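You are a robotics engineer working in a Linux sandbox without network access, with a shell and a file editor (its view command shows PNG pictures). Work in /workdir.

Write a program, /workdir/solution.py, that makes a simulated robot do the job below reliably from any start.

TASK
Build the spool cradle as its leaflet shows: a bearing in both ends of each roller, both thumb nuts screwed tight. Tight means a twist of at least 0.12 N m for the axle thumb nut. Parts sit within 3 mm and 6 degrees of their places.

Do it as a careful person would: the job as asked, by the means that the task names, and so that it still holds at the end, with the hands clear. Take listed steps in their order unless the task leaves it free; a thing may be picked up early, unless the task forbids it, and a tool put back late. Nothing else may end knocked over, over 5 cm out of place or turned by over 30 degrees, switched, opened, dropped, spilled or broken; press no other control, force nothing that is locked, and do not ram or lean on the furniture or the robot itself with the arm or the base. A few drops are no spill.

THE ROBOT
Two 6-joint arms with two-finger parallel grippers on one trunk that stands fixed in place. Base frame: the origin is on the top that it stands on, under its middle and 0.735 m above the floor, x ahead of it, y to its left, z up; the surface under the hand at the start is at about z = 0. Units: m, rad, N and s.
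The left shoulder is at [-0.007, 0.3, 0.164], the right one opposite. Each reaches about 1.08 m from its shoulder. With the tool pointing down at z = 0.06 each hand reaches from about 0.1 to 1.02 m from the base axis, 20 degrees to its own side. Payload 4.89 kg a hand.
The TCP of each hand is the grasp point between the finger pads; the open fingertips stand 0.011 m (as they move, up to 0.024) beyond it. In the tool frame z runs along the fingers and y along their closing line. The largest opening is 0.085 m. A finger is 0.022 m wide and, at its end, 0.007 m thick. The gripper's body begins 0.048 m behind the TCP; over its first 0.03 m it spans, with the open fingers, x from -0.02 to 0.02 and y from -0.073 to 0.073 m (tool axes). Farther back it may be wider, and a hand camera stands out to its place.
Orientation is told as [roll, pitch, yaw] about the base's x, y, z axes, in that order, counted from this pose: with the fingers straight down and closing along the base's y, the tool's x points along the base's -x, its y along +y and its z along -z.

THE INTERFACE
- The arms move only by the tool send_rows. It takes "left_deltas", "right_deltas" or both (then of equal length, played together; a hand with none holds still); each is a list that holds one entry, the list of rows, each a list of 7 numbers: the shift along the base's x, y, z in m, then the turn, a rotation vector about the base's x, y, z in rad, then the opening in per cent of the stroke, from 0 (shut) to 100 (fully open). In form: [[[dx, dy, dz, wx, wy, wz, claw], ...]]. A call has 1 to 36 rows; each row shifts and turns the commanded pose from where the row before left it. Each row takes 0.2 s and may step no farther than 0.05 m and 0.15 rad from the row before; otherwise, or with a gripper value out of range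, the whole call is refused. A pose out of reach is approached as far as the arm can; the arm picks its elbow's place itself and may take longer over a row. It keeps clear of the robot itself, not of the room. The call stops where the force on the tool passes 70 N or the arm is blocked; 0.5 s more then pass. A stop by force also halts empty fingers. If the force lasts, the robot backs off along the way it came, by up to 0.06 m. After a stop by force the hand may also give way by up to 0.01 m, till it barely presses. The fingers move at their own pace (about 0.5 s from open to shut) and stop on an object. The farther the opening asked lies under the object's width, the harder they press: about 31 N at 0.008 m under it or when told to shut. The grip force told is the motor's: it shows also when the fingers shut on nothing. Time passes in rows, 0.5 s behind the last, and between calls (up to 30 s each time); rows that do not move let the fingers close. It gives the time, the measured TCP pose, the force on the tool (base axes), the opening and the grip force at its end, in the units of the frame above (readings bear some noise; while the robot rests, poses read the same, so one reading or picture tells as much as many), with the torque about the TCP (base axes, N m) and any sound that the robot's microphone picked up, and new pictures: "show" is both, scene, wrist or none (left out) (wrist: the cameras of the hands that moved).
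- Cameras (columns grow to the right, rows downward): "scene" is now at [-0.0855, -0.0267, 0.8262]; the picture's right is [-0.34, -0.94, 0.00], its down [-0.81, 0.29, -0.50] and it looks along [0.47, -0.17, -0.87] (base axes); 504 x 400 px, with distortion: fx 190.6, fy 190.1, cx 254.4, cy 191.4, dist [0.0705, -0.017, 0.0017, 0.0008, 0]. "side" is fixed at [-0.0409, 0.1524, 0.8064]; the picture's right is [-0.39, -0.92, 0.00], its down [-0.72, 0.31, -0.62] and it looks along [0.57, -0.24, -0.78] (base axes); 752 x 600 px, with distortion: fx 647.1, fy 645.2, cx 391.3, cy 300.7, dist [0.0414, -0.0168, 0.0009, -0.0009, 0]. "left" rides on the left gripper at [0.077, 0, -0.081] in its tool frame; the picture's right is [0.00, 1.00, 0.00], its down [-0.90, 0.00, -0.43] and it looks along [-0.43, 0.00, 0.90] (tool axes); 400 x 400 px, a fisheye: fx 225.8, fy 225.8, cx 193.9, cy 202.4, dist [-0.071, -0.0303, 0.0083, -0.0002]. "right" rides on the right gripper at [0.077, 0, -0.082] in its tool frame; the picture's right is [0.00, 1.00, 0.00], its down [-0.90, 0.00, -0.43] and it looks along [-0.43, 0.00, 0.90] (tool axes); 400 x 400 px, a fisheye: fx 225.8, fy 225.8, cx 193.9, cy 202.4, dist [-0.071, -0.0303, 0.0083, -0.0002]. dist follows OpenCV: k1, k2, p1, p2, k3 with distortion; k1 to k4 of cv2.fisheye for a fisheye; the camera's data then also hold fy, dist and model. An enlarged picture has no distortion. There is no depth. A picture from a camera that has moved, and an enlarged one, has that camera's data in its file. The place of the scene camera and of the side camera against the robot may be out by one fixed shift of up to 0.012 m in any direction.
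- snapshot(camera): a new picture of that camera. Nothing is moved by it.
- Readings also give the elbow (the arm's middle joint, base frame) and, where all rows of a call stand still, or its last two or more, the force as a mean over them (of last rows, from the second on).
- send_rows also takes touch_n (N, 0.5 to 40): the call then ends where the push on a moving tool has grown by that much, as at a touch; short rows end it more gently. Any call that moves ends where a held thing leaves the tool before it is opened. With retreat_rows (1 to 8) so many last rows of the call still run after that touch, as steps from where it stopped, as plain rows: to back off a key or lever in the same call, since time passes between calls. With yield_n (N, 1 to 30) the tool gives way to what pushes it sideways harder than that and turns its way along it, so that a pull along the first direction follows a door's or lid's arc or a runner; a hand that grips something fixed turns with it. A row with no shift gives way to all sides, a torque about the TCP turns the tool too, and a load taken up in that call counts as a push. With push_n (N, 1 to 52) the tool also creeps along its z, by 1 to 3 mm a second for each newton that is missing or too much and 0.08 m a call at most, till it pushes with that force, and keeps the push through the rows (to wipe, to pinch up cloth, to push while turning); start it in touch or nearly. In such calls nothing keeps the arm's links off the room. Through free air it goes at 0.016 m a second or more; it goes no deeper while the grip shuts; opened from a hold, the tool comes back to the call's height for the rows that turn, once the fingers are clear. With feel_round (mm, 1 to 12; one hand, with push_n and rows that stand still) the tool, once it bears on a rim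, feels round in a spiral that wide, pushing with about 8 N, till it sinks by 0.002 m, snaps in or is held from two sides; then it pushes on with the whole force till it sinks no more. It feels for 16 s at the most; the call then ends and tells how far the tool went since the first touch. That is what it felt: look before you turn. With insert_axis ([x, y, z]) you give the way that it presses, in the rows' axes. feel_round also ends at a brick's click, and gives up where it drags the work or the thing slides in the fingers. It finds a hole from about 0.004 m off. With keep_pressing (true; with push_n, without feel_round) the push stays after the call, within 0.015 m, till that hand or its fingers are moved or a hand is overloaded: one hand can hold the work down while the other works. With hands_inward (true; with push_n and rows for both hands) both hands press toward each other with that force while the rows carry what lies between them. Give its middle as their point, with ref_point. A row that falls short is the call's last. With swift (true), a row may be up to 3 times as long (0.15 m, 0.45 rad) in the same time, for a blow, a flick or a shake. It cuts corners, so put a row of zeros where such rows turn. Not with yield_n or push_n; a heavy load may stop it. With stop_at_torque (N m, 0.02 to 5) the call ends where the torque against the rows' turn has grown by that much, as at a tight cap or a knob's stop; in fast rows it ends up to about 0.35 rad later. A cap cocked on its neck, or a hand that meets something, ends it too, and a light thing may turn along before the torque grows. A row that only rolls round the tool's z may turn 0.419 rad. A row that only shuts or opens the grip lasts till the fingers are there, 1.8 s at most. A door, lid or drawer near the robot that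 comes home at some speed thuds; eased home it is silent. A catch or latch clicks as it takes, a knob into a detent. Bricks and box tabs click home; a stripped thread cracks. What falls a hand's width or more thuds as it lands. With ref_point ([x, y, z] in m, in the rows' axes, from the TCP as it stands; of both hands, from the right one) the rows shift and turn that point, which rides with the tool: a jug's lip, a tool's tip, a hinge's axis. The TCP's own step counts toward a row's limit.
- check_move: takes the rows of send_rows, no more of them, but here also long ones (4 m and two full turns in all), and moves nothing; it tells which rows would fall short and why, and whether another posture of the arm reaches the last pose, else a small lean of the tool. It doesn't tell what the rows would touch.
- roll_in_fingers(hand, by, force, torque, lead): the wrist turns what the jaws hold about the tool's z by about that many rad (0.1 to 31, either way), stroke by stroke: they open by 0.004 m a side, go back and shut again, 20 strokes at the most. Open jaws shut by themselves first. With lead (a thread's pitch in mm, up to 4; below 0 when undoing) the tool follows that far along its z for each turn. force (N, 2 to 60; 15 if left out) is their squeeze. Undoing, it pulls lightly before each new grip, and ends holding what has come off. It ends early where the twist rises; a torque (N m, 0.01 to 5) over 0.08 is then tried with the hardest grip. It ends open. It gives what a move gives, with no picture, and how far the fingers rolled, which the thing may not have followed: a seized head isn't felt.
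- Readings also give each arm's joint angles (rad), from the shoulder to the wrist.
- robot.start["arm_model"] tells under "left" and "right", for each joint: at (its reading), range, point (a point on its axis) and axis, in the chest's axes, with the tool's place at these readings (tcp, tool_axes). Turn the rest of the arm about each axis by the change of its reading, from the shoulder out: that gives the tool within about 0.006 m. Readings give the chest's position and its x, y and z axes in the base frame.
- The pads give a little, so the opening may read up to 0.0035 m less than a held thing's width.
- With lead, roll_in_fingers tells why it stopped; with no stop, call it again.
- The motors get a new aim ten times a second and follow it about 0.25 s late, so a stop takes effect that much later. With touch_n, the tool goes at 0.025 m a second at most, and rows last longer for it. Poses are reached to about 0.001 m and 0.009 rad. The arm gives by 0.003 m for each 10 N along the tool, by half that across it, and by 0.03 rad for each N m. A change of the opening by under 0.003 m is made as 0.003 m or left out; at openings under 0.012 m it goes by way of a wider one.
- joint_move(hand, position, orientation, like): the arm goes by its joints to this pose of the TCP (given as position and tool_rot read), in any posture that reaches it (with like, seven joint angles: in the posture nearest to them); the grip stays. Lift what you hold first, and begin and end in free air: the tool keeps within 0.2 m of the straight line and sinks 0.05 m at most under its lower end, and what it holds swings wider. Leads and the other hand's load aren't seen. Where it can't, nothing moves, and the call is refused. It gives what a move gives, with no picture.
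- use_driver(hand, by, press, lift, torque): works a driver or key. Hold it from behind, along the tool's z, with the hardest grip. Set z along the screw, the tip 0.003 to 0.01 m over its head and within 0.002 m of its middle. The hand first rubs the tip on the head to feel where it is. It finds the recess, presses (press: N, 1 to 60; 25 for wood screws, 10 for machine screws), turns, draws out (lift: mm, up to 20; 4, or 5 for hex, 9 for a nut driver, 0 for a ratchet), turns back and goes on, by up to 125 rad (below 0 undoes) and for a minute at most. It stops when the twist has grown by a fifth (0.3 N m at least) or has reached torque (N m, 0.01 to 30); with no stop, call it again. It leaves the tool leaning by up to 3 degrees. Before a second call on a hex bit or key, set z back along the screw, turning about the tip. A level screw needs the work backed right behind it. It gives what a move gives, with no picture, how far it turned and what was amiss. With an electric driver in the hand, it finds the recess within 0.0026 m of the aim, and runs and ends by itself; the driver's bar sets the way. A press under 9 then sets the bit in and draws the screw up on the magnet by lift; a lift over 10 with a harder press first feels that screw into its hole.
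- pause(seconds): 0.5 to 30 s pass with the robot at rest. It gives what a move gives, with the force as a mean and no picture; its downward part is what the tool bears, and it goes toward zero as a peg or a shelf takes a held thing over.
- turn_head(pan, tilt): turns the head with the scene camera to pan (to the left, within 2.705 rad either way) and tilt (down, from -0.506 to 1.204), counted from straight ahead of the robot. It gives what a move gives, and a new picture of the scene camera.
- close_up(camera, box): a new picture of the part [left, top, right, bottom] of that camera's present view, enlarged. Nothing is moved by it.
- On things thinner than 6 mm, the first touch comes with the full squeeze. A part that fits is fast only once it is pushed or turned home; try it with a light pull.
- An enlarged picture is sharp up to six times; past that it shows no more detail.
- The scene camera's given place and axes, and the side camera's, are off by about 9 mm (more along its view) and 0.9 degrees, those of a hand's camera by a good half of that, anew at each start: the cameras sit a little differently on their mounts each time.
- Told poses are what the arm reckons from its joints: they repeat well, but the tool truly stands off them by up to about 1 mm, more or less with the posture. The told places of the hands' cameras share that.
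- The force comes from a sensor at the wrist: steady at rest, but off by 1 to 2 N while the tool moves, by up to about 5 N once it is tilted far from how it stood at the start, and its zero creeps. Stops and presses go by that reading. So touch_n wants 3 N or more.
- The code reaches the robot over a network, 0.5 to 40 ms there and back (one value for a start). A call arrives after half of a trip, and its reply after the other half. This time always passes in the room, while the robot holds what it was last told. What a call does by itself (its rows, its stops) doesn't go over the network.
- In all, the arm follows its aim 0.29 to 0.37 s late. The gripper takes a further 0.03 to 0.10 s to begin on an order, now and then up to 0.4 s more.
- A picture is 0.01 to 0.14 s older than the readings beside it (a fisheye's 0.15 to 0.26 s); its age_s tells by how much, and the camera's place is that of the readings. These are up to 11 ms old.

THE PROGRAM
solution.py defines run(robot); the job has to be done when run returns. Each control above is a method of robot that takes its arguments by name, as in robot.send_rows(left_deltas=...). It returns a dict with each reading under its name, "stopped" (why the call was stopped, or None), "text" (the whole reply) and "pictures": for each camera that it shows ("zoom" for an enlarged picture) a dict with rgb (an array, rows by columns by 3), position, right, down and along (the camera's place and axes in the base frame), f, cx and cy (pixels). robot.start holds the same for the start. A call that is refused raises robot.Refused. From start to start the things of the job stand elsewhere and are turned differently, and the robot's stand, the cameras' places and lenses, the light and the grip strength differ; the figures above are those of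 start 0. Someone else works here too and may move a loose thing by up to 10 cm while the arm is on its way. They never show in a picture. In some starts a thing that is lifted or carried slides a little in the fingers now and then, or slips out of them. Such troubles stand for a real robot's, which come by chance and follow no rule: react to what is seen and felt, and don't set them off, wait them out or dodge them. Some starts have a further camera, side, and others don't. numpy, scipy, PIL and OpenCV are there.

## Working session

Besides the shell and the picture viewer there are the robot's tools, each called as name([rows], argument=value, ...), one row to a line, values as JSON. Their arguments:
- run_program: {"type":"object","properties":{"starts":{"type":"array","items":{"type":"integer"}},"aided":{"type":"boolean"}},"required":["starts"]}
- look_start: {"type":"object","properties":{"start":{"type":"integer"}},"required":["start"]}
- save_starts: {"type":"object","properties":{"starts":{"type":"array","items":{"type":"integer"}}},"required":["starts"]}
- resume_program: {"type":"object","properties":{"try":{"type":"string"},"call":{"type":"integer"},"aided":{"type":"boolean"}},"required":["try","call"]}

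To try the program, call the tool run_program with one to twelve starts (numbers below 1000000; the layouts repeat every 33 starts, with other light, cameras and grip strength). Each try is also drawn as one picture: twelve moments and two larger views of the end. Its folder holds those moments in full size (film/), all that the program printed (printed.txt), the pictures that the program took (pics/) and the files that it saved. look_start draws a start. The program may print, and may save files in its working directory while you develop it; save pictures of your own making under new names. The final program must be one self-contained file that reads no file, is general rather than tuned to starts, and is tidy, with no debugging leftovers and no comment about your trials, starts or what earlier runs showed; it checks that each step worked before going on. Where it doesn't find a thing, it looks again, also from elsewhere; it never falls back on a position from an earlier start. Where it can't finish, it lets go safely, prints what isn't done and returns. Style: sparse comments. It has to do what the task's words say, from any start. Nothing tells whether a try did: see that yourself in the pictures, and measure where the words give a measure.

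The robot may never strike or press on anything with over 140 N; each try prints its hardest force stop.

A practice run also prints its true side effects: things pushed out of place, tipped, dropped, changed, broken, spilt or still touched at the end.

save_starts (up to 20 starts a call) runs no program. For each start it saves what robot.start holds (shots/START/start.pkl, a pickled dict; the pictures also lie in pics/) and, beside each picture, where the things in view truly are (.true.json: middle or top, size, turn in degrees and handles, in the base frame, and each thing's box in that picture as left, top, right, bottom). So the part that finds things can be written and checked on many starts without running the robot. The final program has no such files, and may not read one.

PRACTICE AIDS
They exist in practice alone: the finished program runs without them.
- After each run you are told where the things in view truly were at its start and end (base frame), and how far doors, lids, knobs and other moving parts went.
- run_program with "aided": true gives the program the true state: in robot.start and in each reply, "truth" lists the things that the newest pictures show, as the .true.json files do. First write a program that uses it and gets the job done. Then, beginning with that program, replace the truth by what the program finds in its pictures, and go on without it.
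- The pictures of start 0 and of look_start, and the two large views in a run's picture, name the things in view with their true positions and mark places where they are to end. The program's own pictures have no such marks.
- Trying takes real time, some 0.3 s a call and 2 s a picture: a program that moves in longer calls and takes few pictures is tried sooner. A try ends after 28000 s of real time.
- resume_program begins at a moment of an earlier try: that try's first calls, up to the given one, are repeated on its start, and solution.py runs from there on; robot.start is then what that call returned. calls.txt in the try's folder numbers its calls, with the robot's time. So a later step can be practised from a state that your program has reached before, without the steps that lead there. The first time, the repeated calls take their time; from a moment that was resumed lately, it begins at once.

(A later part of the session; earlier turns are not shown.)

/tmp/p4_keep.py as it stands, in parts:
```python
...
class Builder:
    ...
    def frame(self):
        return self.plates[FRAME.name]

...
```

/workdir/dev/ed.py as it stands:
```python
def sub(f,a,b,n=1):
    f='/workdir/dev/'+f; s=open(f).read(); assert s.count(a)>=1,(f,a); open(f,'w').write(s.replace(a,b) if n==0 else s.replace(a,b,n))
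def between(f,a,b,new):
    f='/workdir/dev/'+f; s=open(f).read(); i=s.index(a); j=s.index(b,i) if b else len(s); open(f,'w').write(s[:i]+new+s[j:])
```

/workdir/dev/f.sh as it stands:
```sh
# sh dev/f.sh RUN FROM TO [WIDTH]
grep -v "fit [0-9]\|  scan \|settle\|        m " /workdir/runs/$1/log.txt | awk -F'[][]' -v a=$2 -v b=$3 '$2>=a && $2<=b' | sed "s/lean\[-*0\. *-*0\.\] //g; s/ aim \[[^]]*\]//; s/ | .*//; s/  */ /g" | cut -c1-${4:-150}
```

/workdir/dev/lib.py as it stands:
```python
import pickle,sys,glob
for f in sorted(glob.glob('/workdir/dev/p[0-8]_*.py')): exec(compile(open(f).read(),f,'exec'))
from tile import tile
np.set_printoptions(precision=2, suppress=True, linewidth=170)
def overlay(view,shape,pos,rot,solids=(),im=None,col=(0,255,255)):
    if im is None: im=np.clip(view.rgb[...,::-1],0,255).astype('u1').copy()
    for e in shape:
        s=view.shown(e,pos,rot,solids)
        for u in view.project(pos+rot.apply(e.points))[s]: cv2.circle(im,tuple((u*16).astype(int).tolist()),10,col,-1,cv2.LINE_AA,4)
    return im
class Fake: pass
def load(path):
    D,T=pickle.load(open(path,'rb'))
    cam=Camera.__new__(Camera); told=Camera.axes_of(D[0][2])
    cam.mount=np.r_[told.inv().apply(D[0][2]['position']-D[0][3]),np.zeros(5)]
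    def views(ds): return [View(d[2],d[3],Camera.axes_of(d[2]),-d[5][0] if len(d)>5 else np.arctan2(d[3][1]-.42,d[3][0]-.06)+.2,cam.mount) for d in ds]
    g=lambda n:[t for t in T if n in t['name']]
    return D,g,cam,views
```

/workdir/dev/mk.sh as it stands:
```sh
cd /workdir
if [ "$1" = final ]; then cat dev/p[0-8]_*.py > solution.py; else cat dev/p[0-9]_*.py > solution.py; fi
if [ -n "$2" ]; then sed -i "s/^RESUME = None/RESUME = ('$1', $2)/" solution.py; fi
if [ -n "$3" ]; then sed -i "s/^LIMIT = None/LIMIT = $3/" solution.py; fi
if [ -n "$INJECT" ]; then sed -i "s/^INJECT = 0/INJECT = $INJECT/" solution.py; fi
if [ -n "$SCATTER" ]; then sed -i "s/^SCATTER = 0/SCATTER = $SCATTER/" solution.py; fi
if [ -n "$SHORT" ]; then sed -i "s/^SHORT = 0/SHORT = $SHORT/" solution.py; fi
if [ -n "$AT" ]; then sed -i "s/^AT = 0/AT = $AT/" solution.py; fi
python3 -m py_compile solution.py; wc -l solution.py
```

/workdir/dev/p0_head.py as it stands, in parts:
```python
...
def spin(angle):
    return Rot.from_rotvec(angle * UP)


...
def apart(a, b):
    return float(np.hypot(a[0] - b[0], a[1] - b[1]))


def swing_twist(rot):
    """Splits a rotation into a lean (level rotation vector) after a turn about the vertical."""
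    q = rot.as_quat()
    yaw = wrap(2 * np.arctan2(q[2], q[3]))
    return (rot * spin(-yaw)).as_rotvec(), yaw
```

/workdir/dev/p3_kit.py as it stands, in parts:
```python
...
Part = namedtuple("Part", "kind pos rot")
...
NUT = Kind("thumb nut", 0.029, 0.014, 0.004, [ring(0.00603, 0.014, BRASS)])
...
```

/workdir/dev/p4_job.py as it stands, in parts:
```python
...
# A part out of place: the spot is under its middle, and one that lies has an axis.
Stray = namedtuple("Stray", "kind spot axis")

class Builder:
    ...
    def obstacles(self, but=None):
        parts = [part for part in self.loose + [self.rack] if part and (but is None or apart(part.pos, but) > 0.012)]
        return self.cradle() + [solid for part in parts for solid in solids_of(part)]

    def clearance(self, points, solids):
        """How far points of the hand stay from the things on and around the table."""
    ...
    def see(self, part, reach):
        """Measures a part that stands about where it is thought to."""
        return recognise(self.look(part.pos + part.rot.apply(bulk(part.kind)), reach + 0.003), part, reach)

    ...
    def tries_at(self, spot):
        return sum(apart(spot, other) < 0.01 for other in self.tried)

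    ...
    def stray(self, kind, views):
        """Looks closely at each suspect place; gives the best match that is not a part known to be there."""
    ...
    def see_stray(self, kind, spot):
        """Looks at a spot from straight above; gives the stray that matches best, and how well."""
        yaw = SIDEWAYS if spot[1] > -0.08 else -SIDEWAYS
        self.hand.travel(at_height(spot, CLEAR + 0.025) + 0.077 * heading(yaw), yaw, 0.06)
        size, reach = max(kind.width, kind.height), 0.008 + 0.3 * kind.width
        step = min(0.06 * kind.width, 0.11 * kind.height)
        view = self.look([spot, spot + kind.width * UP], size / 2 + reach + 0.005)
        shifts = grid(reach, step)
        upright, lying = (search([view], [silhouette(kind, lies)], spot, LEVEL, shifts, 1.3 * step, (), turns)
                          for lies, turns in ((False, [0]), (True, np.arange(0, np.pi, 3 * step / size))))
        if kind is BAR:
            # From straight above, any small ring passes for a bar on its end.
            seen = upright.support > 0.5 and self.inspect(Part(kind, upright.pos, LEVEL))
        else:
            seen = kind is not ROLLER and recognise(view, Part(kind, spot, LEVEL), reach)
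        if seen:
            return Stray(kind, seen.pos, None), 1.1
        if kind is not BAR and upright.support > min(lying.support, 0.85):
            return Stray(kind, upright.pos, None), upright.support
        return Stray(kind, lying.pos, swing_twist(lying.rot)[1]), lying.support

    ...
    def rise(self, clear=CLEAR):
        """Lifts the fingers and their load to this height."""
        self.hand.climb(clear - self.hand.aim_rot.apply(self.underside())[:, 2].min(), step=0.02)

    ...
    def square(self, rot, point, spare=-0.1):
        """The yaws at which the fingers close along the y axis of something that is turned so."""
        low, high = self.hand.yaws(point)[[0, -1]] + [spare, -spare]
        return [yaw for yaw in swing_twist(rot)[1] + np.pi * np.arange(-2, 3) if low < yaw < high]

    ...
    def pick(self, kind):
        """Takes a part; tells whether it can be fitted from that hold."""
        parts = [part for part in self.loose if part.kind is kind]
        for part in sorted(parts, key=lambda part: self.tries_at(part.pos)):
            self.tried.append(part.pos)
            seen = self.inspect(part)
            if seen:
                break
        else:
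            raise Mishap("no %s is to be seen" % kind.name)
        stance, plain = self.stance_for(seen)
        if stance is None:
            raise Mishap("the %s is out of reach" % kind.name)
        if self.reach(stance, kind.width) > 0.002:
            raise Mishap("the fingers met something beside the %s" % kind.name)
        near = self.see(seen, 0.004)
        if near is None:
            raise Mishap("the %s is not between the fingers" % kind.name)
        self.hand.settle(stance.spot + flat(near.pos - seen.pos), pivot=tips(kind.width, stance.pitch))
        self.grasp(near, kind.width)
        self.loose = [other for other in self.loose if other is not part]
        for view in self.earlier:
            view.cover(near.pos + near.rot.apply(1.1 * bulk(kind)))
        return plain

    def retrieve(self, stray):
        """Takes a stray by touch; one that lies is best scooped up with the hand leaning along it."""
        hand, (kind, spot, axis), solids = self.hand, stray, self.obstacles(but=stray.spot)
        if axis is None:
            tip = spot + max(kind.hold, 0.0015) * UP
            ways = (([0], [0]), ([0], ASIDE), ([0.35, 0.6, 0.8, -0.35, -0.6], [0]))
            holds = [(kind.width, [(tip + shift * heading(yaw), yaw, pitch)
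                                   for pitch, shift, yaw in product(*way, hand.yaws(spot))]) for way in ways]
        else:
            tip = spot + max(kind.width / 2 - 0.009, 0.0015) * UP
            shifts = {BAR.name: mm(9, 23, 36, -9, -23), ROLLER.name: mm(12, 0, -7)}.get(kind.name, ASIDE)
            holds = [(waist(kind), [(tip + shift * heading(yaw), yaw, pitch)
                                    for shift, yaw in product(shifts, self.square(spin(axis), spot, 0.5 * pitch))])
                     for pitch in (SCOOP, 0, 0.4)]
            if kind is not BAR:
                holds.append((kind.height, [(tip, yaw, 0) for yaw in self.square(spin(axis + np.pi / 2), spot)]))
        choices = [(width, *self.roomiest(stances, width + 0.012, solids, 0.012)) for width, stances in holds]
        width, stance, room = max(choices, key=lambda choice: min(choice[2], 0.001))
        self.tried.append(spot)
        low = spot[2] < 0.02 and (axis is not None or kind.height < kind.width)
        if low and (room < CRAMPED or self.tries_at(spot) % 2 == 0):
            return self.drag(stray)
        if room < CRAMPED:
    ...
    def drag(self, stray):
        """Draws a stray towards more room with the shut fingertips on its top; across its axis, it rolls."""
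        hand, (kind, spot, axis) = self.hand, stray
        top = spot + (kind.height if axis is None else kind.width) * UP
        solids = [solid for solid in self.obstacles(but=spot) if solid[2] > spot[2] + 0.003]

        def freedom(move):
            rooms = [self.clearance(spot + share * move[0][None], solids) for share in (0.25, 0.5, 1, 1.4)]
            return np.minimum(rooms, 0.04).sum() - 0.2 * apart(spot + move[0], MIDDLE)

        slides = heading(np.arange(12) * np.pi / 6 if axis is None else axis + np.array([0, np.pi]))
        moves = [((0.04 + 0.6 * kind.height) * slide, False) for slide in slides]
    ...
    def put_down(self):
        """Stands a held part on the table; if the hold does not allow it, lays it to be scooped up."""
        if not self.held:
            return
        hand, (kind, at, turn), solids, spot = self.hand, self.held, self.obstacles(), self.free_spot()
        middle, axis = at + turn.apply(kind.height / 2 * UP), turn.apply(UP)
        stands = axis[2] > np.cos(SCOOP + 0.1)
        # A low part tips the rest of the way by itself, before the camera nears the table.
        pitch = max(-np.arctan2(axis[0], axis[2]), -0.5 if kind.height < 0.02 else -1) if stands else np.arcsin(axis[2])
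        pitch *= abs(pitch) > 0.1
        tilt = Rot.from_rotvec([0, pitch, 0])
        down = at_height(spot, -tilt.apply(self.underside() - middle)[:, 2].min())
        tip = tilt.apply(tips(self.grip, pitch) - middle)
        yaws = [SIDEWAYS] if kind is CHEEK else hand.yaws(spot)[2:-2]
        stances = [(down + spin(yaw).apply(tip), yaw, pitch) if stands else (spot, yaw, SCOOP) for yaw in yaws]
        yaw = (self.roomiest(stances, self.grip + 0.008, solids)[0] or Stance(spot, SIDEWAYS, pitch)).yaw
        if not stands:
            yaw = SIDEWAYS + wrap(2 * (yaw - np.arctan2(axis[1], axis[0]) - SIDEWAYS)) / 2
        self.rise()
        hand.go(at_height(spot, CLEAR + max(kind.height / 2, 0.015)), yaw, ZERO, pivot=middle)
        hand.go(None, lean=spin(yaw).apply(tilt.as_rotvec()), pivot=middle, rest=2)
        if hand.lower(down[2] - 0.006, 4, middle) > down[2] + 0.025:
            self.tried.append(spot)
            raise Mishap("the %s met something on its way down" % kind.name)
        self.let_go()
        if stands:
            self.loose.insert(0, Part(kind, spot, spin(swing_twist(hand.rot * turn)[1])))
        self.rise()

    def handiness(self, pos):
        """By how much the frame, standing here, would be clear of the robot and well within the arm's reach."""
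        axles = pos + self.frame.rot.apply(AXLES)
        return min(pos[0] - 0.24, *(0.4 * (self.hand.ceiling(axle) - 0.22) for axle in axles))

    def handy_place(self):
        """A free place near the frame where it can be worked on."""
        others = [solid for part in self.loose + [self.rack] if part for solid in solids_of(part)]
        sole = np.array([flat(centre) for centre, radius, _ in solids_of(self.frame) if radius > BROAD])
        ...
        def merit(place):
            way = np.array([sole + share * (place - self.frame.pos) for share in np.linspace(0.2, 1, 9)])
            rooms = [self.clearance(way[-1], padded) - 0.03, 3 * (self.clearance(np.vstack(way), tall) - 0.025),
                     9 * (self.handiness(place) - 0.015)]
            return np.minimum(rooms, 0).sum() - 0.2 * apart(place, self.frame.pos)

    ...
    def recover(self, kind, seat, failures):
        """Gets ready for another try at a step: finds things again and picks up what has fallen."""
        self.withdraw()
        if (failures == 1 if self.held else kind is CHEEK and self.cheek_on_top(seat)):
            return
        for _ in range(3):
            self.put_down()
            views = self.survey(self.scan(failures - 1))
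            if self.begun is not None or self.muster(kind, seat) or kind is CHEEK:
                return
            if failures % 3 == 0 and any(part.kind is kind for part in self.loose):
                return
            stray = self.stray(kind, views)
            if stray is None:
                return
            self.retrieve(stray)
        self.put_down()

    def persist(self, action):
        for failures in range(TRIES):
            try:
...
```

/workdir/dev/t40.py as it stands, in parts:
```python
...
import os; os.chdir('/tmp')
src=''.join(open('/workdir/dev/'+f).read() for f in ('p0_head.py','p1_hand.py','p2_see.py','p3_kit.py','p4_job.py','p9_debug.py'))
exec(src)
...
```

```bash
cd /workdir; sh dev/f.sh 069_start234 140 165 200 | head -40; echo ....; sh dev/f.sh 069_start234 285 392 200 | grep -v "see_stray\|roomiest" | head -70
```

```text
[150] calibrate [8] [[5], [5], [5]] [ 614. -174. 0.] yaw-21.0 -> ([ 607.1 -173. 0. ] yaw-19.8 0.8871) [ 2. -34.6 -97.5 5.9 -13.7 -0.9 -0.3 0.3]
[150] survey [6] -> [6] (frame [ 604. -172. 0.] yaw-21.0)(rack [640. -26. 0.] yaw162.0)thumb nut[157. 8.] thumb nut[ 124. -111.] roller[274. 6.] roller[172. 62.] spacer[270. -99.] spacer[ 168. -242.] 
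[150] >> mount brace bar [ 15. -15. 8.]
[150] roomiest [[604.6 -67.1 62. ], -0.5172, 0] room 15.4
[152] roomiest [[609.4 -65.4 62. ], -0.5116, 0] room 13.3
[154] lower 0.0620 5 [ 0. 0. -23.7] -> 0.0620 pos [609.9 -65.6 85.7] F [0.2 0. 0.9] open 23.9 
[157] grasp (brace bar [609.8 -65.5 5. ] yaw0.0) 0.0120 -> None open 11.7
[157] roomiest [[ 616.2 -192.2 65. ], -2.9985, 0] room 13.4
[158] carry [ 616.2 -192.2 8. ] -2.9985 -> None pos [610.3 -65.6 124.3] F [ 0.2 -0.1 -0.2] open 11.7 
[160] @ send_rows {} ['heard: thud', 'stopped in row 18 (left hand): the held thing left the tool; the commanded pose is now the measured one'] [0.5608, -0.1664, 0.2093] [0.2, 0.5, 0.5] [-0.09, 0.01, 
[160] !! the hand did not get through (stopped in row 18 (left hand): the held thing left the tool; the commanded pose is now the measured one) pos [ 560.8 -166.4 209.3] F [0.2 0.5 0.5] open 0.0 stopp
[160] >> recover brace bar [ 15. -15. 8.] 1
[160] >> put_down
....
[302] stray brace bar [6] -> (brace bar [ 419.8 -122. 0. ] 1.0919) 
[302] >> retrieve (brace bar [ 419.8 -122. 0. ] 1.0919)
[305] lower 0.0015 5 [ 10. 0. -23.7] -> 0.0015 pos [ 428.4 -105.5 25.2] F [-0.4 -1.2 -1.6] open 23.9 
[306] grasp (brace bar [ 398.9 -162.4 6. ] lean[-79.9 41.5] yaw62.6) 0.0120 -> None open 12.0
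[306] >> put_down
[310] @ send_rows {'touch_n': 4} ['stopped in row 20 (left hand): the held thing left the tool; the commanded pose is now the measured one'] [0.3421, -0.1412, 0.1061] [-0.6, -1.4, -2.2] [-0.1, -0.05, 
[310] lower 0.0395 4 [ 0.8 0. -26.8] -> 0.0875 pos [ 342.1 -141.2 106.1] F [-0.6 -1.4 -2.2] open 0.0 stopped in row
[310] !! the brace bar met something on its way down pos [ 342.1 -141.2 106.1] F [-0.6 -1.4 -2.2] open 0.0 stopped in row
[310] >> recover brace bar [ 15. -15. 8.] 2
[311] @ send_rows {} ['heard: thud'] [0.3423, -0.1411, 0.1526] [-0.1, -0.9, -2.4] [-0.2, 0.0, -0.03] 0.0
[311] >> put_down
[324] TRUTH bar[650 -77 51]/0 bar[ 341 -215 6]/90
[324] survey [6] -> [6] (frame [ 606. -172. 0.] yaw-21.0)(rack [640. -24. 0.] yaw162.0)brace bar[ 340.2 -160.7] thumb nut[ 124. -111.] thumb nut[158. 8.] roller[274. 6.] roller[172. 62.] spacer[271. -
[333] see_frame -1.5708 0.1530 -> None (frame [ 607. -172.9 0. ] yaw-19.7)
[335] lower 0.0940 4 [ 0. 0. -23.7] -> 0.0943 pos [ 616. -191.8 118. ] F [0.6 0.1 0.7] open 10.9 
[336] feel_seat brace bar [ 15. -15. 8.] -> None 
[336] muster brace bar [ 15. -15. 8.] -> False 
[336] suspects brace bar [6] [21] -> [11] 
[377] stray brace bar [6] -> (brace bar [ 340.5 -215.4 0. ] 1.5666) 
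[377] >> retrieve (brace bar [ 340.5 -215.4 0. ] 1.5666)
[379] lower 0.0015 5 [ 0. 0. -23.7] -> 0.0010 pos [ 340.4 -224.7 24.7] F [ 0.2 -0.4 1.5] open 23.9 
[380] grasp (brace bar [ 340.7 -169.9 6. ] lean[90. -0.4] yaw-90.2) 0.0120 -> None open 12.0
[380] >> put_down
[381] @ send_rows {} ['heard: thud'] [0.3405, -0.2245, 0.1532] [0.2, -0.1, -0.1] [-0.01, 0.03, -0.02] 0.0021
[382] @ send_rows {} ['stopped in row 1 (left hand): the held thing left the tool; the commanded pose is now the measured one'] [0.3394, -0.2241, 0.1531] [0.3, -0.5, 0.4] [0.05, 0.05, -0.02] 0.0
[382] !! the hand did not get through (stopped in row 1 (left hand): the held thing left the tool; the commanded pose is now the measured one) pos [ 339.4 -224.1 153.1] F [ 0.3 -0.5 0.4] open 0.0 stop
[382] >> recover brace bar [ 15. -15. 8.] 3
[382] >> put_down
```

```bash
cd /workdir; for d in runs/0[4-6]*; do [ -f $d/log.txt ] || continue; awk -v n=$(basename $d) '/>> retrieve \(brace bar/ {on=1; c=$1; res="ok"} on && /!!/ {if (!/injected/) {res=substr($0,1,70)}; print n, c, res; on=0} on && />> mount|>> recover| scan /{print n, c, res; on=0}' $d/log.txt; done | awk '{k=$3; if (k!="ok") print; cnt[k=="ok"]++} END {print "ok", cnt[1], "bad", cnt[0]}'; echo; grep -c "left the tool" runs/06[4-9]*/log.txt | tr '\n' ' '
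```

```text
040_start40 [73] [73] !! there is no room to take the fallen brace bar pos [547.7 147.1
040_start40 [103] [103] !! there is no room to take the fallen brace bar pos [ 641.9 -24
040_start40 [132] [132] !! there is no room to take the fallen brace bar pos [440.4 146.
040_start40 [160] [160] !! there is no room to take the fallen brace bar pos [436.1 149.
040_start40 [190] [190] !! there is no room to take the fallen brace bar pos [522.  149.
040_start40 [220] [220] !! there is no room to take the fallen brace bar pos [430.2 146.
040_start40 [359] [359] !! there is no room to take the fallen brace bar pos [431.5 147.
048_start136 [71] [71] !! there is no room to take the fallen brace bar pos [ 525.6 -172
048_start136 [97] [97] !! there is no room to take the fallen brace bar pos [ 525.9 -170
048_start136 [166] [166] !! there is no room to take the fallen brace bar pos [ 528.2 -16
048_start136 [192] [192] !! there is no room to take the fallen brace bar pos [ 523.2 -17
048_start136 [228] [228] !! there is no room to take the fallen brace bar pos [ 514.6 -15
048_start136 [264] [264] !! there is no room to take the fallen brace bar pos [664.2 -95.
048_start136 [298] [298] !! there is no room to take the fallen brace bar pos [671.9 -94.
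048_start136 [336] [336] !! there is no room to take the fallen brace bar pos [ 590.1 -14
048_start136 [372] [372] !! there is no room to take the fallen brace bar pos [643.7 -81.
048_start136 [406] [406] !! there is no room to take the fallen brace bar pos [652.1 -81.
048_start136 [442] [442] !! there is no room to take the fallen brace bar pos [ 590.5 -14
048_start136 [476] [476] !! there is no room to take the fallen brace bar pos [ 581.3 -14
048_start140 [70] [75] !! the hand did not get through (stopped in row 13 (left hand): t
049_start136 [71] [71] !! the fingers do not get at the fallen brace bar pos [ 525.7 -17
049_start136 [97] [97] !! the fingers do not get at the fallen brace bar pos [ 526.1 -17
049_start136 [137] [137] !! the fingers do not get at the fallen brace bar pos [ 459.6 -1
049_start136 [243] [243] !! the fingers do not get at the fallen brace bar pos [ 436.5 -1
049_start136 [281] [281] !! the fingers do not get at the fallen brace bar pos [ 484.2 -1
049_start136 [319] [319] !! the fingers do not get at the fallen brace bar pos [ 383.6 -1
049_start136 [359] [359] !! the fingers do not get at the fallen brace bar pos [171.7 -69
049_start136 [399] [399] !! the fingers do not get at the fallen brace bar pos [666.1 -92
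049_start136 [437] [437] !! the fingers do not get at the fallen brace bar pos [ 436.2 -1
049_start136 [477] [477] !! the fingers do not get at the fallen brace bar pos [171.6 -30
049_start136 [515] [515] !! the fingers do not get at the fallen brace bar pos [672.6 -95
049_start136 [553] [553] !! the fingers do not get at the fallen brace bar pos [ 333.4 -1
049_start136 [591] [591] !! the fingers do not get at the fallen brace bar pos [172.2 -40
049_start136 [631] [631] !! the fingers do not get at the fallen brace bar pos [172.1   2
059_start202 [289] [294] !! the fingers missed the brace bar pos [170.3  -0.4  25.2] aim 
060_start202 [91] [96] !! the fingers missed the brace bar pos [655.8  20.4  87.4] aim [
060_start202 [141] [145] !! the fingers missed the brace bar pos [ 458.5 -158.6   80.7] a
060_start202 [192] [196] !! the fingers missed the brace bar pos [631.9 -28.2  85.7] aim 
060_start202 [285] [289] !! the fingers missed the brace bar pos [632.9   2.3  85.2] aim 
060_start202 [334] [338] !! the fingers missed the brace bar pos [671.2 -18.3  85.9] aim 
060_start202 [371] [375] !! the fingers missed the brace bar pos [656.9  21.8  85.1] aim 
060_start202 [408] [410] !! the fingers met something over the fallen brace bar pos [ 355
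060_start202 [457] [459] !! the fingers met something over the fallen brace bar pos [245.
060_start202 [506] [510] !! the fingers missed the brace bar pos [669.7 -18.7  85.7] aim 
060_start202 [553] [557] !! the fingers missed the brace bar pos [660.6  22.3  85.6] aim 
060_start202 [606] [610] !! the fingers missed the brace bar pos [670.8 -19.3  85.3] aim 
060_start202 [645] [649] !! the fingers missed the brace bar pos [632.  -26.4  85.1] aim 
060_start202 [698] [702] !! the fingers missed the brace bar pos [633.8 -28.4  85.4] aim 
063_start202 [342] [347] !! the fingers missed the brace bar pos [170.6  -2.9  25.4] aim 
063_start202 [516] [521] !! the fingers missed the brace bar pos [171.    3.2  24.7] aim 
069_start234 [302] [310] !! the brace bar met something on its way down pos [ 342.1 -141.
069_start234 [377] [382] !! the hand did not get through (stopped in row 1 (left hand): t
ok 44 bad 52

runs/064_start200/log.txt:0 runs/067_start47/log.txt:0 runs/068_start47/log.txt:1 runs/068_start48/log.txt:0 runs/069_start231/log.txt:5 runs/069_start234/log.txt:13 runs/069_start235/log.txt:0 runs/069_start236/log.txt:0 runs/069_start239/log.txt:4 runs/069_start240/log.txt:2 
```

```bash
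cd /workdir; grep "!!\|>> mount\|>> retrieve\|>> drag" runs/069_start234/log.txt | sed 's/ aim .*//; s/the hand did not get through//; s/  */ /g' | cut -c1-170; echo; grep "!!\|>> retrieve\|>> drag" runs/069_start231/log.txt | sed 's/ aim .*//; s/the hand did not get through//; s/  */ /g' | cut -c1-170
```

```text
[150] >> mount brace bar [ 15. -15. 8.]
[160] !! (stopped in row 18 (left hand): the held thing left the tool; the commanded pose is now the measured one) pos [ 560.8 -166.4 209.3]
[229] >> retrieve (brace bar [ 656. -120.8 0. ] 0.3323)
[302] >> retrieve (brace bar [ 419.8 -122. 0. ] 1.0919)
[310] !! the brace bar met something on its way down pos [ 342.1 -141.2 106.1]
[377] >> retrieve (brace bar [ 340.5 -215.4 0. ] 1.5666)
[382] !! (stopped in row 1 (left hand): the held thing left the tool; the commanded pose is now the measured one) pos [ 339.4 -224.1 153.1]
[407] >> mount brace bar [ 15. -15. 8.]
[428] >> mount brace bar [-15. -15. 8.]
[428] !! no brace bar is to be seen pos [ 616.1 -191.8 151.7]
[483] >> retrieve (brace bar [ 337.8 -217.4 0. ] 1.5666)
[546] >> retrieve (brace bar [ 422.1 -161. 0. ] 1.0444)
[576] >> mount brace bar [-15. -15. 8.]
[585] !! (stopped in row 5 (left hand): the held thing left the tool; the commanded pose is now the measured one) pos [ 469.8 -140.2 119.4]
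[655] >> retrieve (brace bar [ 448.3 -115.8 0. ] 3.0857)
[736] >> retrieve (brace bar [ 219.9 -161.7 0. ] 0.5222)
[766] >> mount brace bar [-15. -15. 8.]
[787] >> mount bearing [44. 10. 11.]
[832] >> mount bearing [-44. 10. 11.]
[877] >> mount roller [44. 10. 11.]
[900] >> mount roller [-44. 10. 11.]
[921] >> mount bearing [44. 10. 76.]
[957] >> mount bearing [-44. 10. 76.]
[991] >> mount spacer [44. 10. 83.]
[1011] >> mount spacer [-44. 10. 83.]
[1020] !! (stopped in row 8 (left hand): the held thing left the tool; the commanded pose is now the measured one) pos [ 457. -174.6 51.1]
[1038] >> mount spacer [-44. 10. 83.]
[1058] >> mount cheek [ 0. 0. 91.]
[1068] !! (stopped in row 3 (left hand): the held thing left the tool; the commanded pose is now the measured one) pos [513.7 -37.5 46.8]
[1086] >> mount cheek [ 0. 0. 91.]
[1105] >> mount thumb nut [44. 10. 99.]
[1193] >> mount thumb nut [-44. 10. 99.]

[424] !! the spacer did not go into its place pos [ 316.1 -230.4 123.4]
[552] !! the thumb nut is not between the fingers pos [ 255. -280.2 27.2]
[590] >> retrieve (thumb nut [ 254.6 -280.1 0. ] None)
[590] >> drag (thumb nut [ 254.6 -280.1 0. ] None)
[643] >> retrieve (thumb nut [ 213.1 -256.2 0. ] None)
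[680] !! (stopped in row 3 (left hand): the held thing left the tool; the commanded pose is now the measured one) pos [ 289.8 -201.6 155.3]
[704] >> retrieve (thumb nut [335.8 -39.8 0. ] None)
[738] >> retrieve (thumb nut [420.2 20.2 0. ] None)
[772] >> retrieve (thumb nut [480.2 -61.3 0. ] None)
[784] !! no thumb nut is to be seen pos [ 480.3 -160.6 151.2]
[808] >> retrieve (thumb nut [ 480.2 -159.3 0. ] None)
[808] >> drag (thumb nut [ 480.2 -159.3 0. ] None)
[856] >> retrieve (thumb nut [ 456.2 -115.8 0. ] None)
[891] >> retrieve (thumb nut [220.2 20.2 0. ] None)
[904] !! no thumb nut is to be seen pos [521. 19.7 151.6]
[928] >> retrieve (thumb nut [520.2 20.2 0. ] None)
[928] >> drag (thumb nut [520.2 20.2 0. ] None)
[976] >> retrieve (thumb nut [478.2 -3.3 0. ] None)
[1010] >> retrieve (thumb nut [379.8 -99.3 0. ] None)
[1022] !! no thumb nut is to be seen pos [220.1 -60.4 151.5]
[1046] >> retrieve (thumb nut [220.2 -60.8 0. ] None)
[1046] >> drag (thumb nut [220.2 -60.8 0. ] None)
[1094] >> retrieve (thumb nut [268.2 -59.3 0. ] None)
[1128] >> retrieve (thumb nut [319.8 20.7 0. ] None)
[1140] !! no thumb nut is to be seen pos [399.9 -40.6 151.3]
[1164] >> retrieve (thumb nut [400.2 -41.3 0. ] None)
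[1164] >> drag (thumb nut [400.2 -41.3 0. ] None)
[1212] >> retrieve (thumb nut [424.2 -79.3 0. ] None)
[1247] >> retrieve (thumb nut [540.2 -40.2 0. ] None)
[1259] !! no thumb nut is to be seen pos [ 520.8 -100.2 151.5]
[1283] >> retrieve (thumb nut [ 520.2 -100.8 0. ] None)
[1283] >> drag (thumb nut [ 520.2 -100.8 0. ] None)
[1331] >> retrieve (thumb nut [470.2 -98.8 0. ] None)
[1365] >> retrieve (thumb nut [ 420.2 -159.3 0. ] None)
[1377] !! no thumb nut is to be seen pos [ 320. -100.5 151.3]
[1401] >> retrieve (thumb nut [ 319.8 -101.3 0. ] None)
[1401] >> drag (thumb nut [ 319.8 -101.3 0. ] None)
[1449] >> retrieve (thumb nut [365.8 -98.8 0. ] None)
[1483] >> retrieve (thumb nut [ 539.8 -161.3 0. ] None)
[1487] !! (stopped in row 7 (left hand): the held thing left the tool; the commanded pose is now the measured one) pos [ 539.9 -161.9 154.6]
```

```bash
cd /workdir; sh dev/f.sh 069_start231 676 712 220 | head -30; grep "TRUTH" runs/069_start231/log.txt | sed 's/ | .*//' | tail -22 | cut -c1-100; ls runs/069_start231/pics | awk -F_ '$1>=698 && $1<=740' | tr '\n' ' '; cat dev/tile.py
```

```text
[676] grasp (thumb nut [299.9 -40.2 0. ] yaw0.0) 0.0290 -> None open 29.2
[676] roomiest [[ 310.6 -234.3 106. ], -1.5081, 0] room 7.0
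[678] carry [ 310.6 -234.3 99. ] -1.5081 -> None pos [ 303.8 -113.2 54.6] F [ 0. 0.4 -0.6] open 29.2 
[680] @ send_rows {} ['heard: thud', 'stopped in row 3 (left hand): the held thing left the tool; the commanded pose is now the measured one'] [0.2898, -0.2016, 0.1553] [0.0, -0.4, -0.3] [0.05, -0.03, -0.01] 0.0
[680] !! the hand did not get through (stopped in row 3 (left hand): the held thing left the tool; the commanded pose is now the measured one) pos [ 289.8 -201.6 155.3] F [ 0. -0.4 -0.3] open 0.0 stopped in row
[680] >> recover thumb nut [-44. 10. 99.] 2
[680] >> put_down
[693] TRUTH nut[ 234 -200 107]/0 nut[336 -40 7]/180
[693] survey [6] -> [6] (frame [ 277.7 -203.4 0. ] yaw149.6)(rack [644. -72. 0.] yaw168.0)thumb nut[335. -40.] bearing[ 268. -276.]
[693] roomiest [[335. -40. 4.], -1.5371, 0] room 72.1
[698] see_frame -1.5708 0.1530 -> None (frame [ 277.9 -208.6 0. ] yaw155.3)
[700] lower 0.1040 4 [ 0. 0. -23.7] -> 0.1039 pos [ 313.5 -235.9 127.6] F [0.1 0. 0.1] open 11.3 
[701] feel_seat thumb nut [-44. 10. 99.] -> None 
[701] muster thumb nut [-44. 10. 99.] -> False 
[701] suspects thumb nut [6] [43] -> [9] 
[704] see_stray thumb nut [334. -40. 0.] -> [(thumb nut [335.8 -39.8 0. ] None), 0.9786] 
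[704] stray thumb nut [6] -> (thumb nut [335.8 -39.8 0. ] None) 
[704] >> retrieve (thumb nut [335.8 -39.8 0. ] None)
[704] roomiest [[335.8 -39.8 4. ], -1.5357, 0] room 81.7
[704] roomiest [[335.8 -39.8 4. ], -1.5357, 0] room 81.7
[704] roomiest [[335.8 -39.8 4. ], 1.6059, 0.3500] room 80.8
[706] lower 0.0040 5 [ 0. 0. -23.3] -> 0.0039 pos [335.8 -39.7 27.2] F [ 0.2 -0.1 -0.3] open 41.2 
[707] grasp (thumb nut [335.8 -39.8 0. ] yaw0.0) 0.0290 -> None open 29.2
[707] >> put_down
[707] roomiest [[420. 20. 4.1], -1.6059, -0.0000] room 161.9
[711] lower 0.0011 4 [ 0. 0. -20.3] -> 0.0071 pos [420.1 20.3 27.4] F [ 0.3 -0.3 0.9] open 29.2 stopped in row
[693]    TRUTH nut[ 234 -200  107]/0 nut[336 -40   7]/180
[727]    TRUTH 
[761]    TRUTH 
[797]    TRUTH nut[ 234 -200  107]/0 nut[ 481 -160    7]/180
[845]    TRUTH nut[ 234 -200  107]/0 nut[ 456 -117    7]/180
[880]    TRUTH 
[917]    TRUTH nut[ 234 -200  107]/0 nut[521  19   7]/180
[965]    TRUTH nut[ 234 -200  107]/0 nut[478  -3   7]/180
[999]    TRUTH 
[1035]    TRUTH nut[ 234 -200  107]/0 nut[220 -61   7]/180
[1083]    TRUTH nut[ 234 -200  107]/0 nut[268 -60   7]/180
[1117]    TRUTH nut[ 234 -200  107]/0 nut[320  20   7]/180
[1153]    TRUTH nut[ 234 -200  107]/0 nut[400 -41   7]/180
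[1201]    TRUTH nut[ 234 -200  107]/0 nut[424 -80   7]/180
[1236]    TRUTH nut[ 234 -200  107]/0 nut[540 -41   7]/180
[1272]    TRUTH nut[ 234 -200  107]/0 nut[ 521 -101    7]/180
[1320]    TRUTH nut[ 234 -200  107]/0 nut[471 -99   7]/180
[1354]    TRUTH nut[ 234 -200  107]/0 nut[ 420 -160    7]/180
[1390]    TRUTH 
[1438]    TRUTH nut[ 234 -200  107]/0 nut[ 366 -100    7]/180
[1472]    TRUTH 
[1500]    TRUTH nut[ 234 -200  107]/0 nut[ 504 -125    7]/0
698_zoom.json 698_zoom.png 700_zoom.json 700_zoom.png 714_left.json 714_left.png 716_left.json 716_left.png 718_left.json 718_left.png 720_left.json 720_left.png 722_left.json 722_left.png 725_left.json 725_left.png 727_zoom.json 727_zoom.png 729_zoom.json 729_zoom.png 732_zoom.json 732_zoom.png import sys,cv2,numpy as np
def tile(ims,cols,size=None):
    if size is None: size=(max(i.shape[1] for i in ims),max(i.shape[0] for i in ims))
    out=[]
    for i in ims:
        s=min(size[0]/i.shape[1],size[1]/i.shape[0])
        j=cv2.resize(i,None,fx=s,fy=s,interpolation=cv2.INTER_AREA if s<1 else cv2.INTER_CUBIC)[:size[1],:size[0]]
        c=np.zeros((size[1],size[0],3),np.uint8); c[:j.shape[0],:j.shape[1]]=j; out.append(c)
    while len(out)%cols: out.append(np.zeros_like(out[0]))
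    return np.vstack([np.hstack(out[k:k+cols]) for k in range(0,len(out),cols)])
if __name__=='__main__':
    cols=int(sys.argv[1]); w=int(sys.argv[2]); ims=[]
    for f in sys.argv[3:]:
        i=cv2.imread(f); cv2.putText(i,f.split('/')[-1][:-4],(3,13),0,0.45,(0,255,255),1); ims.append(i)
    cv2.imwrite('/tmp/t.png',tile(ims,cols,(w,w)))
```

```bash
cd /workdir; ls runs/069_start231/pics | tail -30 | tr '\n' ' '; cat dev/ov.py; grep -n "fit [0-9]* recognise" runs/069_start231/log.txt | tail -12 | cut -c1-140
```

```text
941_left.json 941_left.png 943_left.json 943_left.png 945_zoom.json 945_zoom.png 948_zoom.json 948_zoom.png 954_zoom.json 954_zoom.png 967_zoom.json 967_zoom.png 970_left.json 970_left.png 972_left.json 972_left.png 974_left.json 974_left.png 976_left.json 976_left.png 978_left.json 978_left.png 981_left.json 981_left.png 983_zoom.json 983_zoom.png 986_zoom.json 986_zoom.png 992_zoom.json 992_zoom.png # python3 dev/ov.py RUN idx... : overlays of recorded fits
import os; sys_=__import__('sys'); sys_.path.insert(0,'/workdir/dev')
from lib import *
def rec(run):
    R=pickle.load(open(f'/workdir/runs/{run}/rec.pkl','rb'))
    for r in R:
        for v in r.get('views',[r.get('view')]):
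            if v[0]['rgb'].ndim==1: v[0]['rgb']=cv2.imdecode(v[0]['rgb'],1)
    return R
def view_of(r):
    v=View(*r['view'])
    if 'free' in r: v.free=np.unpackbits(r['free'])[:v.free.size].reshape(v.free.shape)
    return v
def shape_of(r): return [Edge(*e[:4],{0:ALL,0.4:NEAR,-0.35:FAR,-0.001:BEYOND}.get(e[4],e[4])) for e in r['shape']]
def draw(r):
    v=view_of(r); im=overlay(v,shape_of(r),r['after'][0],r['after'][1],r['solids'])
    return im
if __name__=='__main__':
    R=rec(sys.argv[1]); size=int(sys.argv[2]); ims=[]
    for i in sys.argv[3:]:
        raw=i.endswith('r'); r=R[int(i.rstrip('r'))]
        im=r['view'][0]['rgb'][...,::-1].copy() if raw else draw(r)
        cv2.putText(im,i+' '+r['who'],(3,18),0,.7,(0,255,255),2); ims.append(im)
    cv2.imwrite('/tmp/t.png',tile(ims,min(len(ims),1600//size),(size,size)))
1014:[1356]      fit 211 recognise moved [-0.1  0.5  0. ] [0. 0. 0.] support 0.00 
1021:[1365]      fit 213 recognise moved [ 0.1 -0.2  0. ] [0. 0. 0.] support 0.17 
1035:[1377]      fit 214 recognise moved [-0.6  0.3  0. ] [0. 0. 0.] support 0.00 
1043:[1392]      fit 216 recognise moved [-0.3  0.5  0. ] [0. 0. 0.] support 0.23 
1050:[1401]      fit 218 recognise moved [0.1 0.3 0. ] [0. 0. 0.] support 0.19 
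1077:[1440]      fit 220 recognise moved [0.2 0.5 0. ] [0. 0. 0.] support 0.19 
1084:[1449]      fit 222 recognise moved [-0.   0.6  0. ] [0. 0. 0.] support 0.25 
1100:[1474]      fit 224 recognise moved [0.7 0.4 0. ] [0. 0. 0.] support 0.21 
1107:[1483]      fit 226 recognise moved [-0.1  0.1  0. ] [0. 0. 0.] support 0.21 
1126:[1502]      fit 228 recognise moved [-0.   0.2  0. ] [0. 0. 0.] support 1.00 
1130:[1504]      fit 229 recognise moved [ 0.1 -0.1  0. ] [0. 0. 0.] support 1.00 
1133:[1507]      fit 230 recognise moved [0.2 0.2 0. ] [0. 0. 0.] support 1.00 
```

```bash
cd /workdir; python3 dev/ov.py 069_start231 380 222r 224r 226r 228r 229r 230r
```

```text
(no output)
```

View /tmp/t.png

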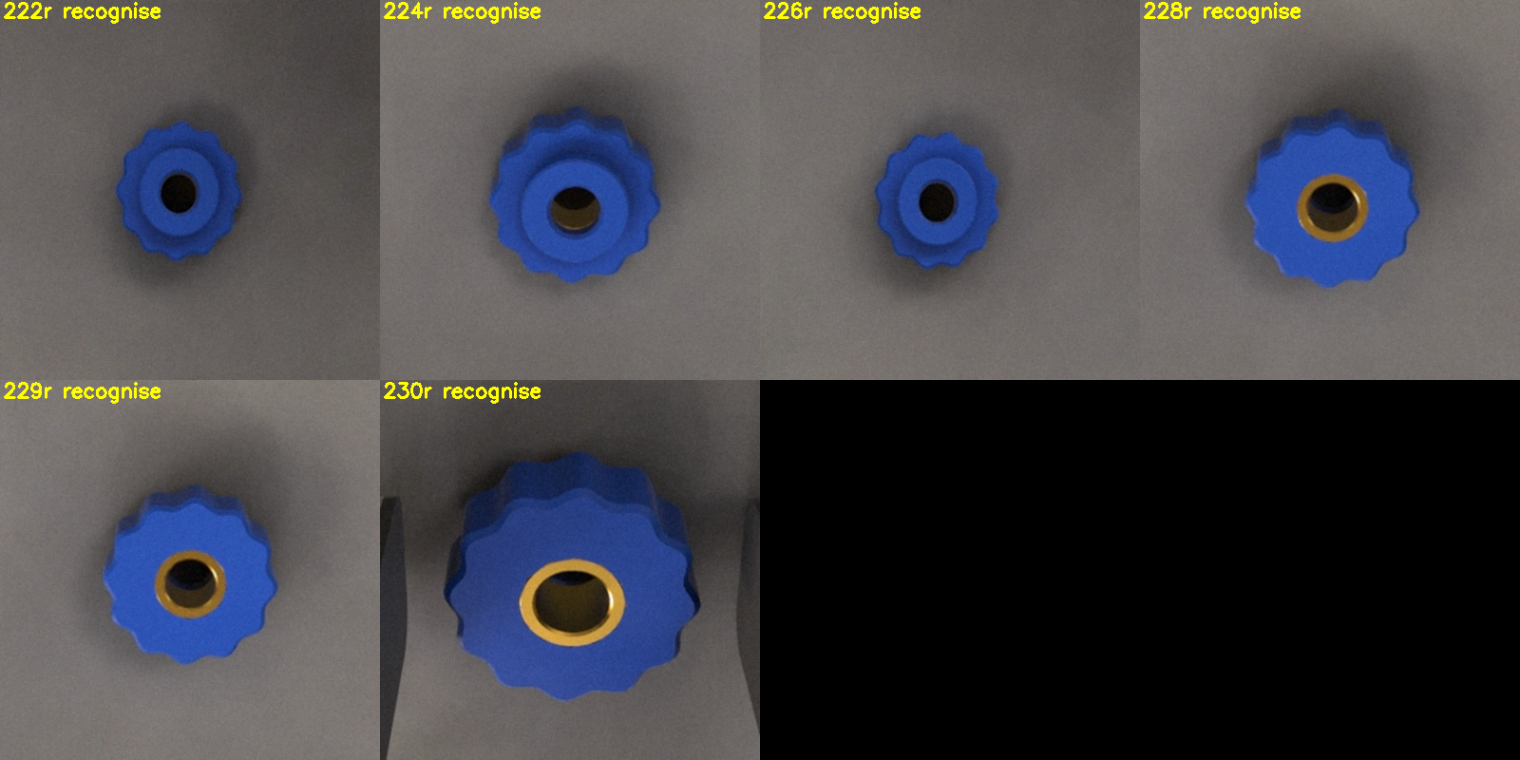

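```bash
cd /workdir/dev; cat > /tmp/e.py <<'EOF'
from ed import *
sub('p4_job.py', '''Stray = namedtuple("Stray", "kind spot axis")''', '''Stray = namedtuple("Stray", "kind spot axis upturned", defaults=[False])''')
sub('p4_job.py', '''            return Stray(kind, upright.pos, None), upright.support
''', '''            return Stray(kind, upright.pos, None, upturned=kind is NUT), upright.support
''')
sub('p4_job.py', '''        hand, (kind, spot, axis), solids = self.hand, stray, self.obstacles(but=stray.spot)''', '''        hand, (kind, spot, axis, _), solids = self.hand, stray, self.obstacles(but=stray.spot)''')
sub('p4_job.py', '''        hand, (kind, spot, axis) = self.hand, stray
''', '''        hand, (kind, spot, axis, _) = self.hand, stray
''')
sub('p4_job.py', '''                                    for shift, yaw in product(shifts, self.square(spin(axis), spot, 0.5 * pitch))])
''', '''                                    for shift, yaw in product(shifts, self.square(spin(axis), spot, 0.5 * pitch))
                                    if kind is not NUT or np.cos(yaw - axis) > 0])
''')
sub('p4_job.py', '''        """Stands a held part on the table; if the hold does not allow it, lays it to be scooped up."""
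        if not self.held:
            return
''', '''        """Stands a held part on the table, or lays it to be scooped up if the hold does not allow that; gives where."""
        if not self.held:
            return None
''')
sub('p4_job.py', '''            self.loose.insert(0, Part(kind, spot, spin(swing_twist(hand.rot * turn)[1])))
        self.rise()
''', '''            self.loose.insert(0, Part(kind, spot, spin(swing_twist(hand.rot * turn)[1])))
        self.rise()
        return spot

    def turn_over(self):
        """Rights a nut that is held head down: each scoop from the same side lets it be set down a quarter turn on."""
        for _ in range(2):
            if self.held:
                spot = self.put_down()
                self.retrieve(Stray(NUT, spot, self.hand.yaw))
''')
sub('p4_job.py', '''            self.retrieve(stray)
        self.put_down()
''', '''            self.retrieve(stray)
            if stray.upturned:
                self.turn_over()
        self.put_down()
''')
sub('p4_job.py', '''        near = self.see(seen, 0.004)
        if near is None:
''', '''        # The close look can be barred by what stands around; a second try goes without it.
        near = self.see(seen, 0.004) or (seen if self.tries_at(part.pos) > 1 else None)
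        if near is None:
''')
sub('p4_job.py', '''self.clearance(way[-1], padded) - 0.03,''', '''self.clearance(way[-1], padded) - 0.045,''')
sub('p4_job.py', '''return np.minimum(rooms, 0).sum() - 0.2 * apart(place, self.frame.pos)''', '''return np.minimum(rooms, 0).sum() - 0.1 * apart(place, self.frame.pos)''')
EOF
PYTHONPATH=. python3 /tmp/e.py; cd ..; awk 'length>120' dev/p[0-4]_*.py; ls runs/069_start231/*.pkl | tail -5; sed -n '675,686p' runs/069_start231/calls.txt | cut -c1-120; grep ">> mount" runs/069_start231/log.txt | tail -5
```

```text
runs/069_start231/state_453.pkl
runs/069_start231/state_547.pkl
runs/069_start231/state_669.pkl
runs/069_start231/state_782.pkl
runs/069_start231/state_902.pkl
675 1226.3 s send_rows
676 1227.8 s send_rows
677 1228.9 s send_rows
678 1230.2 s send_rows
679 1231.5 s send_rows
680 1232.7 s send_rows
681 1234.0 s send_rows
682 1236.9 s send_rows
683 1236.9 s snapshot
684 1239.0 s send_rows
685 1239.0 s snapshot
686 1241.1 s send_rows
[1020] >> mount thumb nut [-44.  10.  99.]
[1138] >> mount thumb nut [-44.  10.  99.]
[1257] >> mount thumb nut [-44.  10.  99.]
[1375] >> mount thumb nut [-44.  10.  99.]
[1502] >> mount thumb nut [-44.  10.  99.]
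```

```bash
cd /workdir; AT=682 sh dev/mk.sh 069_start231 669
```

```text
1733 solution.py
```

resume_program(try="069_start231", call=682, aided=true)

```text
start 231: the program ran to its end; ended at 1616 s after 160 calls; force stops 0; side effects: none; picture: runs/070_start231/film.png
truly, at the start (base frame, m): cradle frame middle [0.33, -0.197, 0.055], turned 162.0 degrees; sealed roller bearing middle [0.678, -0.029, 0.015], turned 169.0 degrees; sealed roller bearing middle [0.637, -0.021, 0.015], turned 169.0 degrees; sealed roller bearing middle [0.67, -0.07, 0.015], turned 169.0 degrees; sealed roller bearing middle [0.629, -0.062, 0.015], turned 169.0 degrees; flanged roller middle [0.272, -0.082, 0.036], turned -114.0 degrees; axle spacer middle [0.483, -0.078, 0.004], turned 151.0 degrees; brace bar middle [0.659, -0.125, 0.051], turned 169.0 degrees; flanged roller middle [0.544, -0.19, 0.036], turned 123.0 degrees; axle spacer middle [0.187, -0.104, 0.004], turned 37.0 degrees; brace bar middle [0.618, -0.117, 0.051], turned 169.0 degrees; cradle cheek middle [0.339, 0.022, 0.004], turned -13.0 degrees; axle thumb nut middle [0.517, 0.023, 0.007], turned -107.0 degrees; axle thumb nut middle [0.255, -0.28, 0.007], turned 3.0 degrees; spool cradle leaflet middle [0.546, -0.414, 0.133], turned -170.0 degrees; bearing rack middle [0.648, -0.073, 0.011], turned 169.0 degrees
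truly, at the end (base frame, m): cradle frame middle [0.276, -0.21, 0.055], turned 159.0 degrees; sealed roller bearing middle [0.313, -0.236, 0.08], turned 136.0 degrees; sealed roller bearing middle [0.231, -0.204, 0.079], turned 87.0 degrees; sealed roller bearing middle [0.313, -0.236, 0.015], turned 139.0 degrees; sealed roller bearing middle [0.231, -0.204, 0.014], turned 86.0 degrees; flanged roller middle [0.313, -0.236, 0.047], turned -91.0 degrees; axle spacer middle [0.231, -0.204, 0.087], turned 102.0 degrees; brace bar middle [0.295, -0.202, 0.054], turned -126.0 degrees; flanged roller middle [0.231, -0.204, 0.047], turned 56.0 degrees; axle spacer middle [0.313, -0.236, 0.087], turned -148.0 degrees; brace bar middle [0.267, -0.191, 0.054], turned 9.0 degrees; cradle cheek middle [0.275, -0.21, 0.095], turned 159.0 degrees; axle thumb nut middle [0.231, -0.204, 0.107], turned -109.0 degrees; axle thumb nut middle [0.313, -0.236, 0.107], turned -141.0 degrees; spool cradle leaflet middle [0.546, -0.414, 0.133], turned -170.0 degrees; bearing rack middle [0.648, -0.073, 0.011], turned 169.0 degrees
The spool cradle is built.
```

```bash
cd /workdir; sh dev/f.sh 070_start231 690 770 170 | grep -v "roomiest\|suspects" | head -40
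```

```text
[694] TRUTH nut[ 234 -200 107]/0 nut[336 -40 7]/180
[694] survey [6] -> [6] (frame [ 277.7 -203.4 0. ] yaw149.6)(rack [644. -72. 0.] yaw168.0)thumb nut[335. -40.] bearing[ 266. -277.]
[699] see_frame -1.5708 0.1530 -> None (frame [ 277.5 -208.7 0. ] yaw155.3)
[701] lower 0.1040 4 [ 0. 0. -23.7] -> 0.1052 pos [ 312.9 -236.3 128.9] F [-0.1 -0.2 0. ] open 11.3 
[702] feel_seat thumb nut [-44. 10. 99.] -> None 
[702] muster thumb nut [-44. 10. 99.] -> False 
[705] see_stray thumb nut [334. -40. 0.] -> [(thumb nut [335.8 -39.8 0. ] None True), 0.9786] 
[705] stray thumb nut [6] -> (thumb nut [335.8 -39.8 0. ] None True) 
[705] >> retrieve (thumb nut [335.8 -39.8 0. ] None True)
[707] lower 0.0040 5 [ 0. 0. -23.3] -> 0.0043 pos [335.5 -40.1 27.6] F [ 0.1 -0.2 0. ] open 41.2 
[708] grasp (thumb nut [335.8 -39.8 0. ] yaw0.0) 0.0290 -> None open 29.2
[708] >> put_down
[712] lower 0.0011 4 [ -0.3 0. -20.8] -> 0.0067 pos [ 420.1 -100.8 27.5] F [ 0.3 -0.5 0.6] open 29.2 stopped in row
[715] >> retrieve (thumb nut [ 420. -100. 0.] -1.5090 False)
[718] lower 0.0055 5 [ 10. 0. -23.3] -> 0.0054 pos [ 420.4 -110.3 28.9] F [ 0.2 -0.4 -0.3] open 41.2 
[719] grasp (thumb nut [419.6 -93. 14.5] lean[89.8 5.6] yaw-86.5) 0.0290 -> None open 29.2
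[719] >> put_down
[723] lower 0.0053 4 [ 3.1 0. -17.5] -> 0.0170 pos [500.3 -9.2 30.9] F [-0.7 0.1 1.3] open 29.2 stopped in row
[726] >> retrieve (thumb nut [500. -20. 0.] -1.5882 False)
[729] lower 0.0055 5 [ 10. 0. -23.3] -> 0.0059 pos [500.1 -30.2 29.4] F [-0.3 -0.5 -0.3] open 41.2 
[731] !! the fingers missed the thumb nut pos [500.1 -30.1 29.3] F [-0.1 -0.2 -0.3] open 36.8 
[731] >> recover thumb nut [-44. 10. 99.] 1
[732] >> put_down
[745] TRUTH nut[ 234 -200 107]/0 nut[503 4 7]/0
[745] survey [6] -> [6] (frame [ 277.5 -203.7 0. ] yaw155.3)(rack [644. -72. 0.] yaw168.0)thumb nut[502. 5.]
[747] muster thumb nut [-44. 10. 99.] -> True 
[747] >> mount thumb nut [-44. 10. 99.]
[751] lower 0.0040 5 [ 0. 0. -23.3] -> 0.0037 pos [502.7 4. 27. ] F [ 0.4 -0.3 -0.1] open 41.2 
[754] grasp (thumb nut [502.9 4.1 0. ] yaw0.0) 0.0290 -> None open 29.2
[756] carry [ 313.3 -231.2 99. ] -1.5023 -> None pos [ 380.1 -147.5 54. ] F [-0.3 0.3 -0.4] open 29.2 
[759] see_frame -1.5023 0.1552 -> None (frame [ 277.8 -208.7 0. ] yaw155.3)
[761] see_held -> None (thumb nut [ -0.2 -0. -27. ] yaw89.1) open 29.2
[763] lower 0.1030 5 [ -0.2 -0. -27. ] -> 0.1071 pos [ 313. -236.5 134.1] F [-0.5 -0.8 0.2] open 29.2 stopped in row
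```

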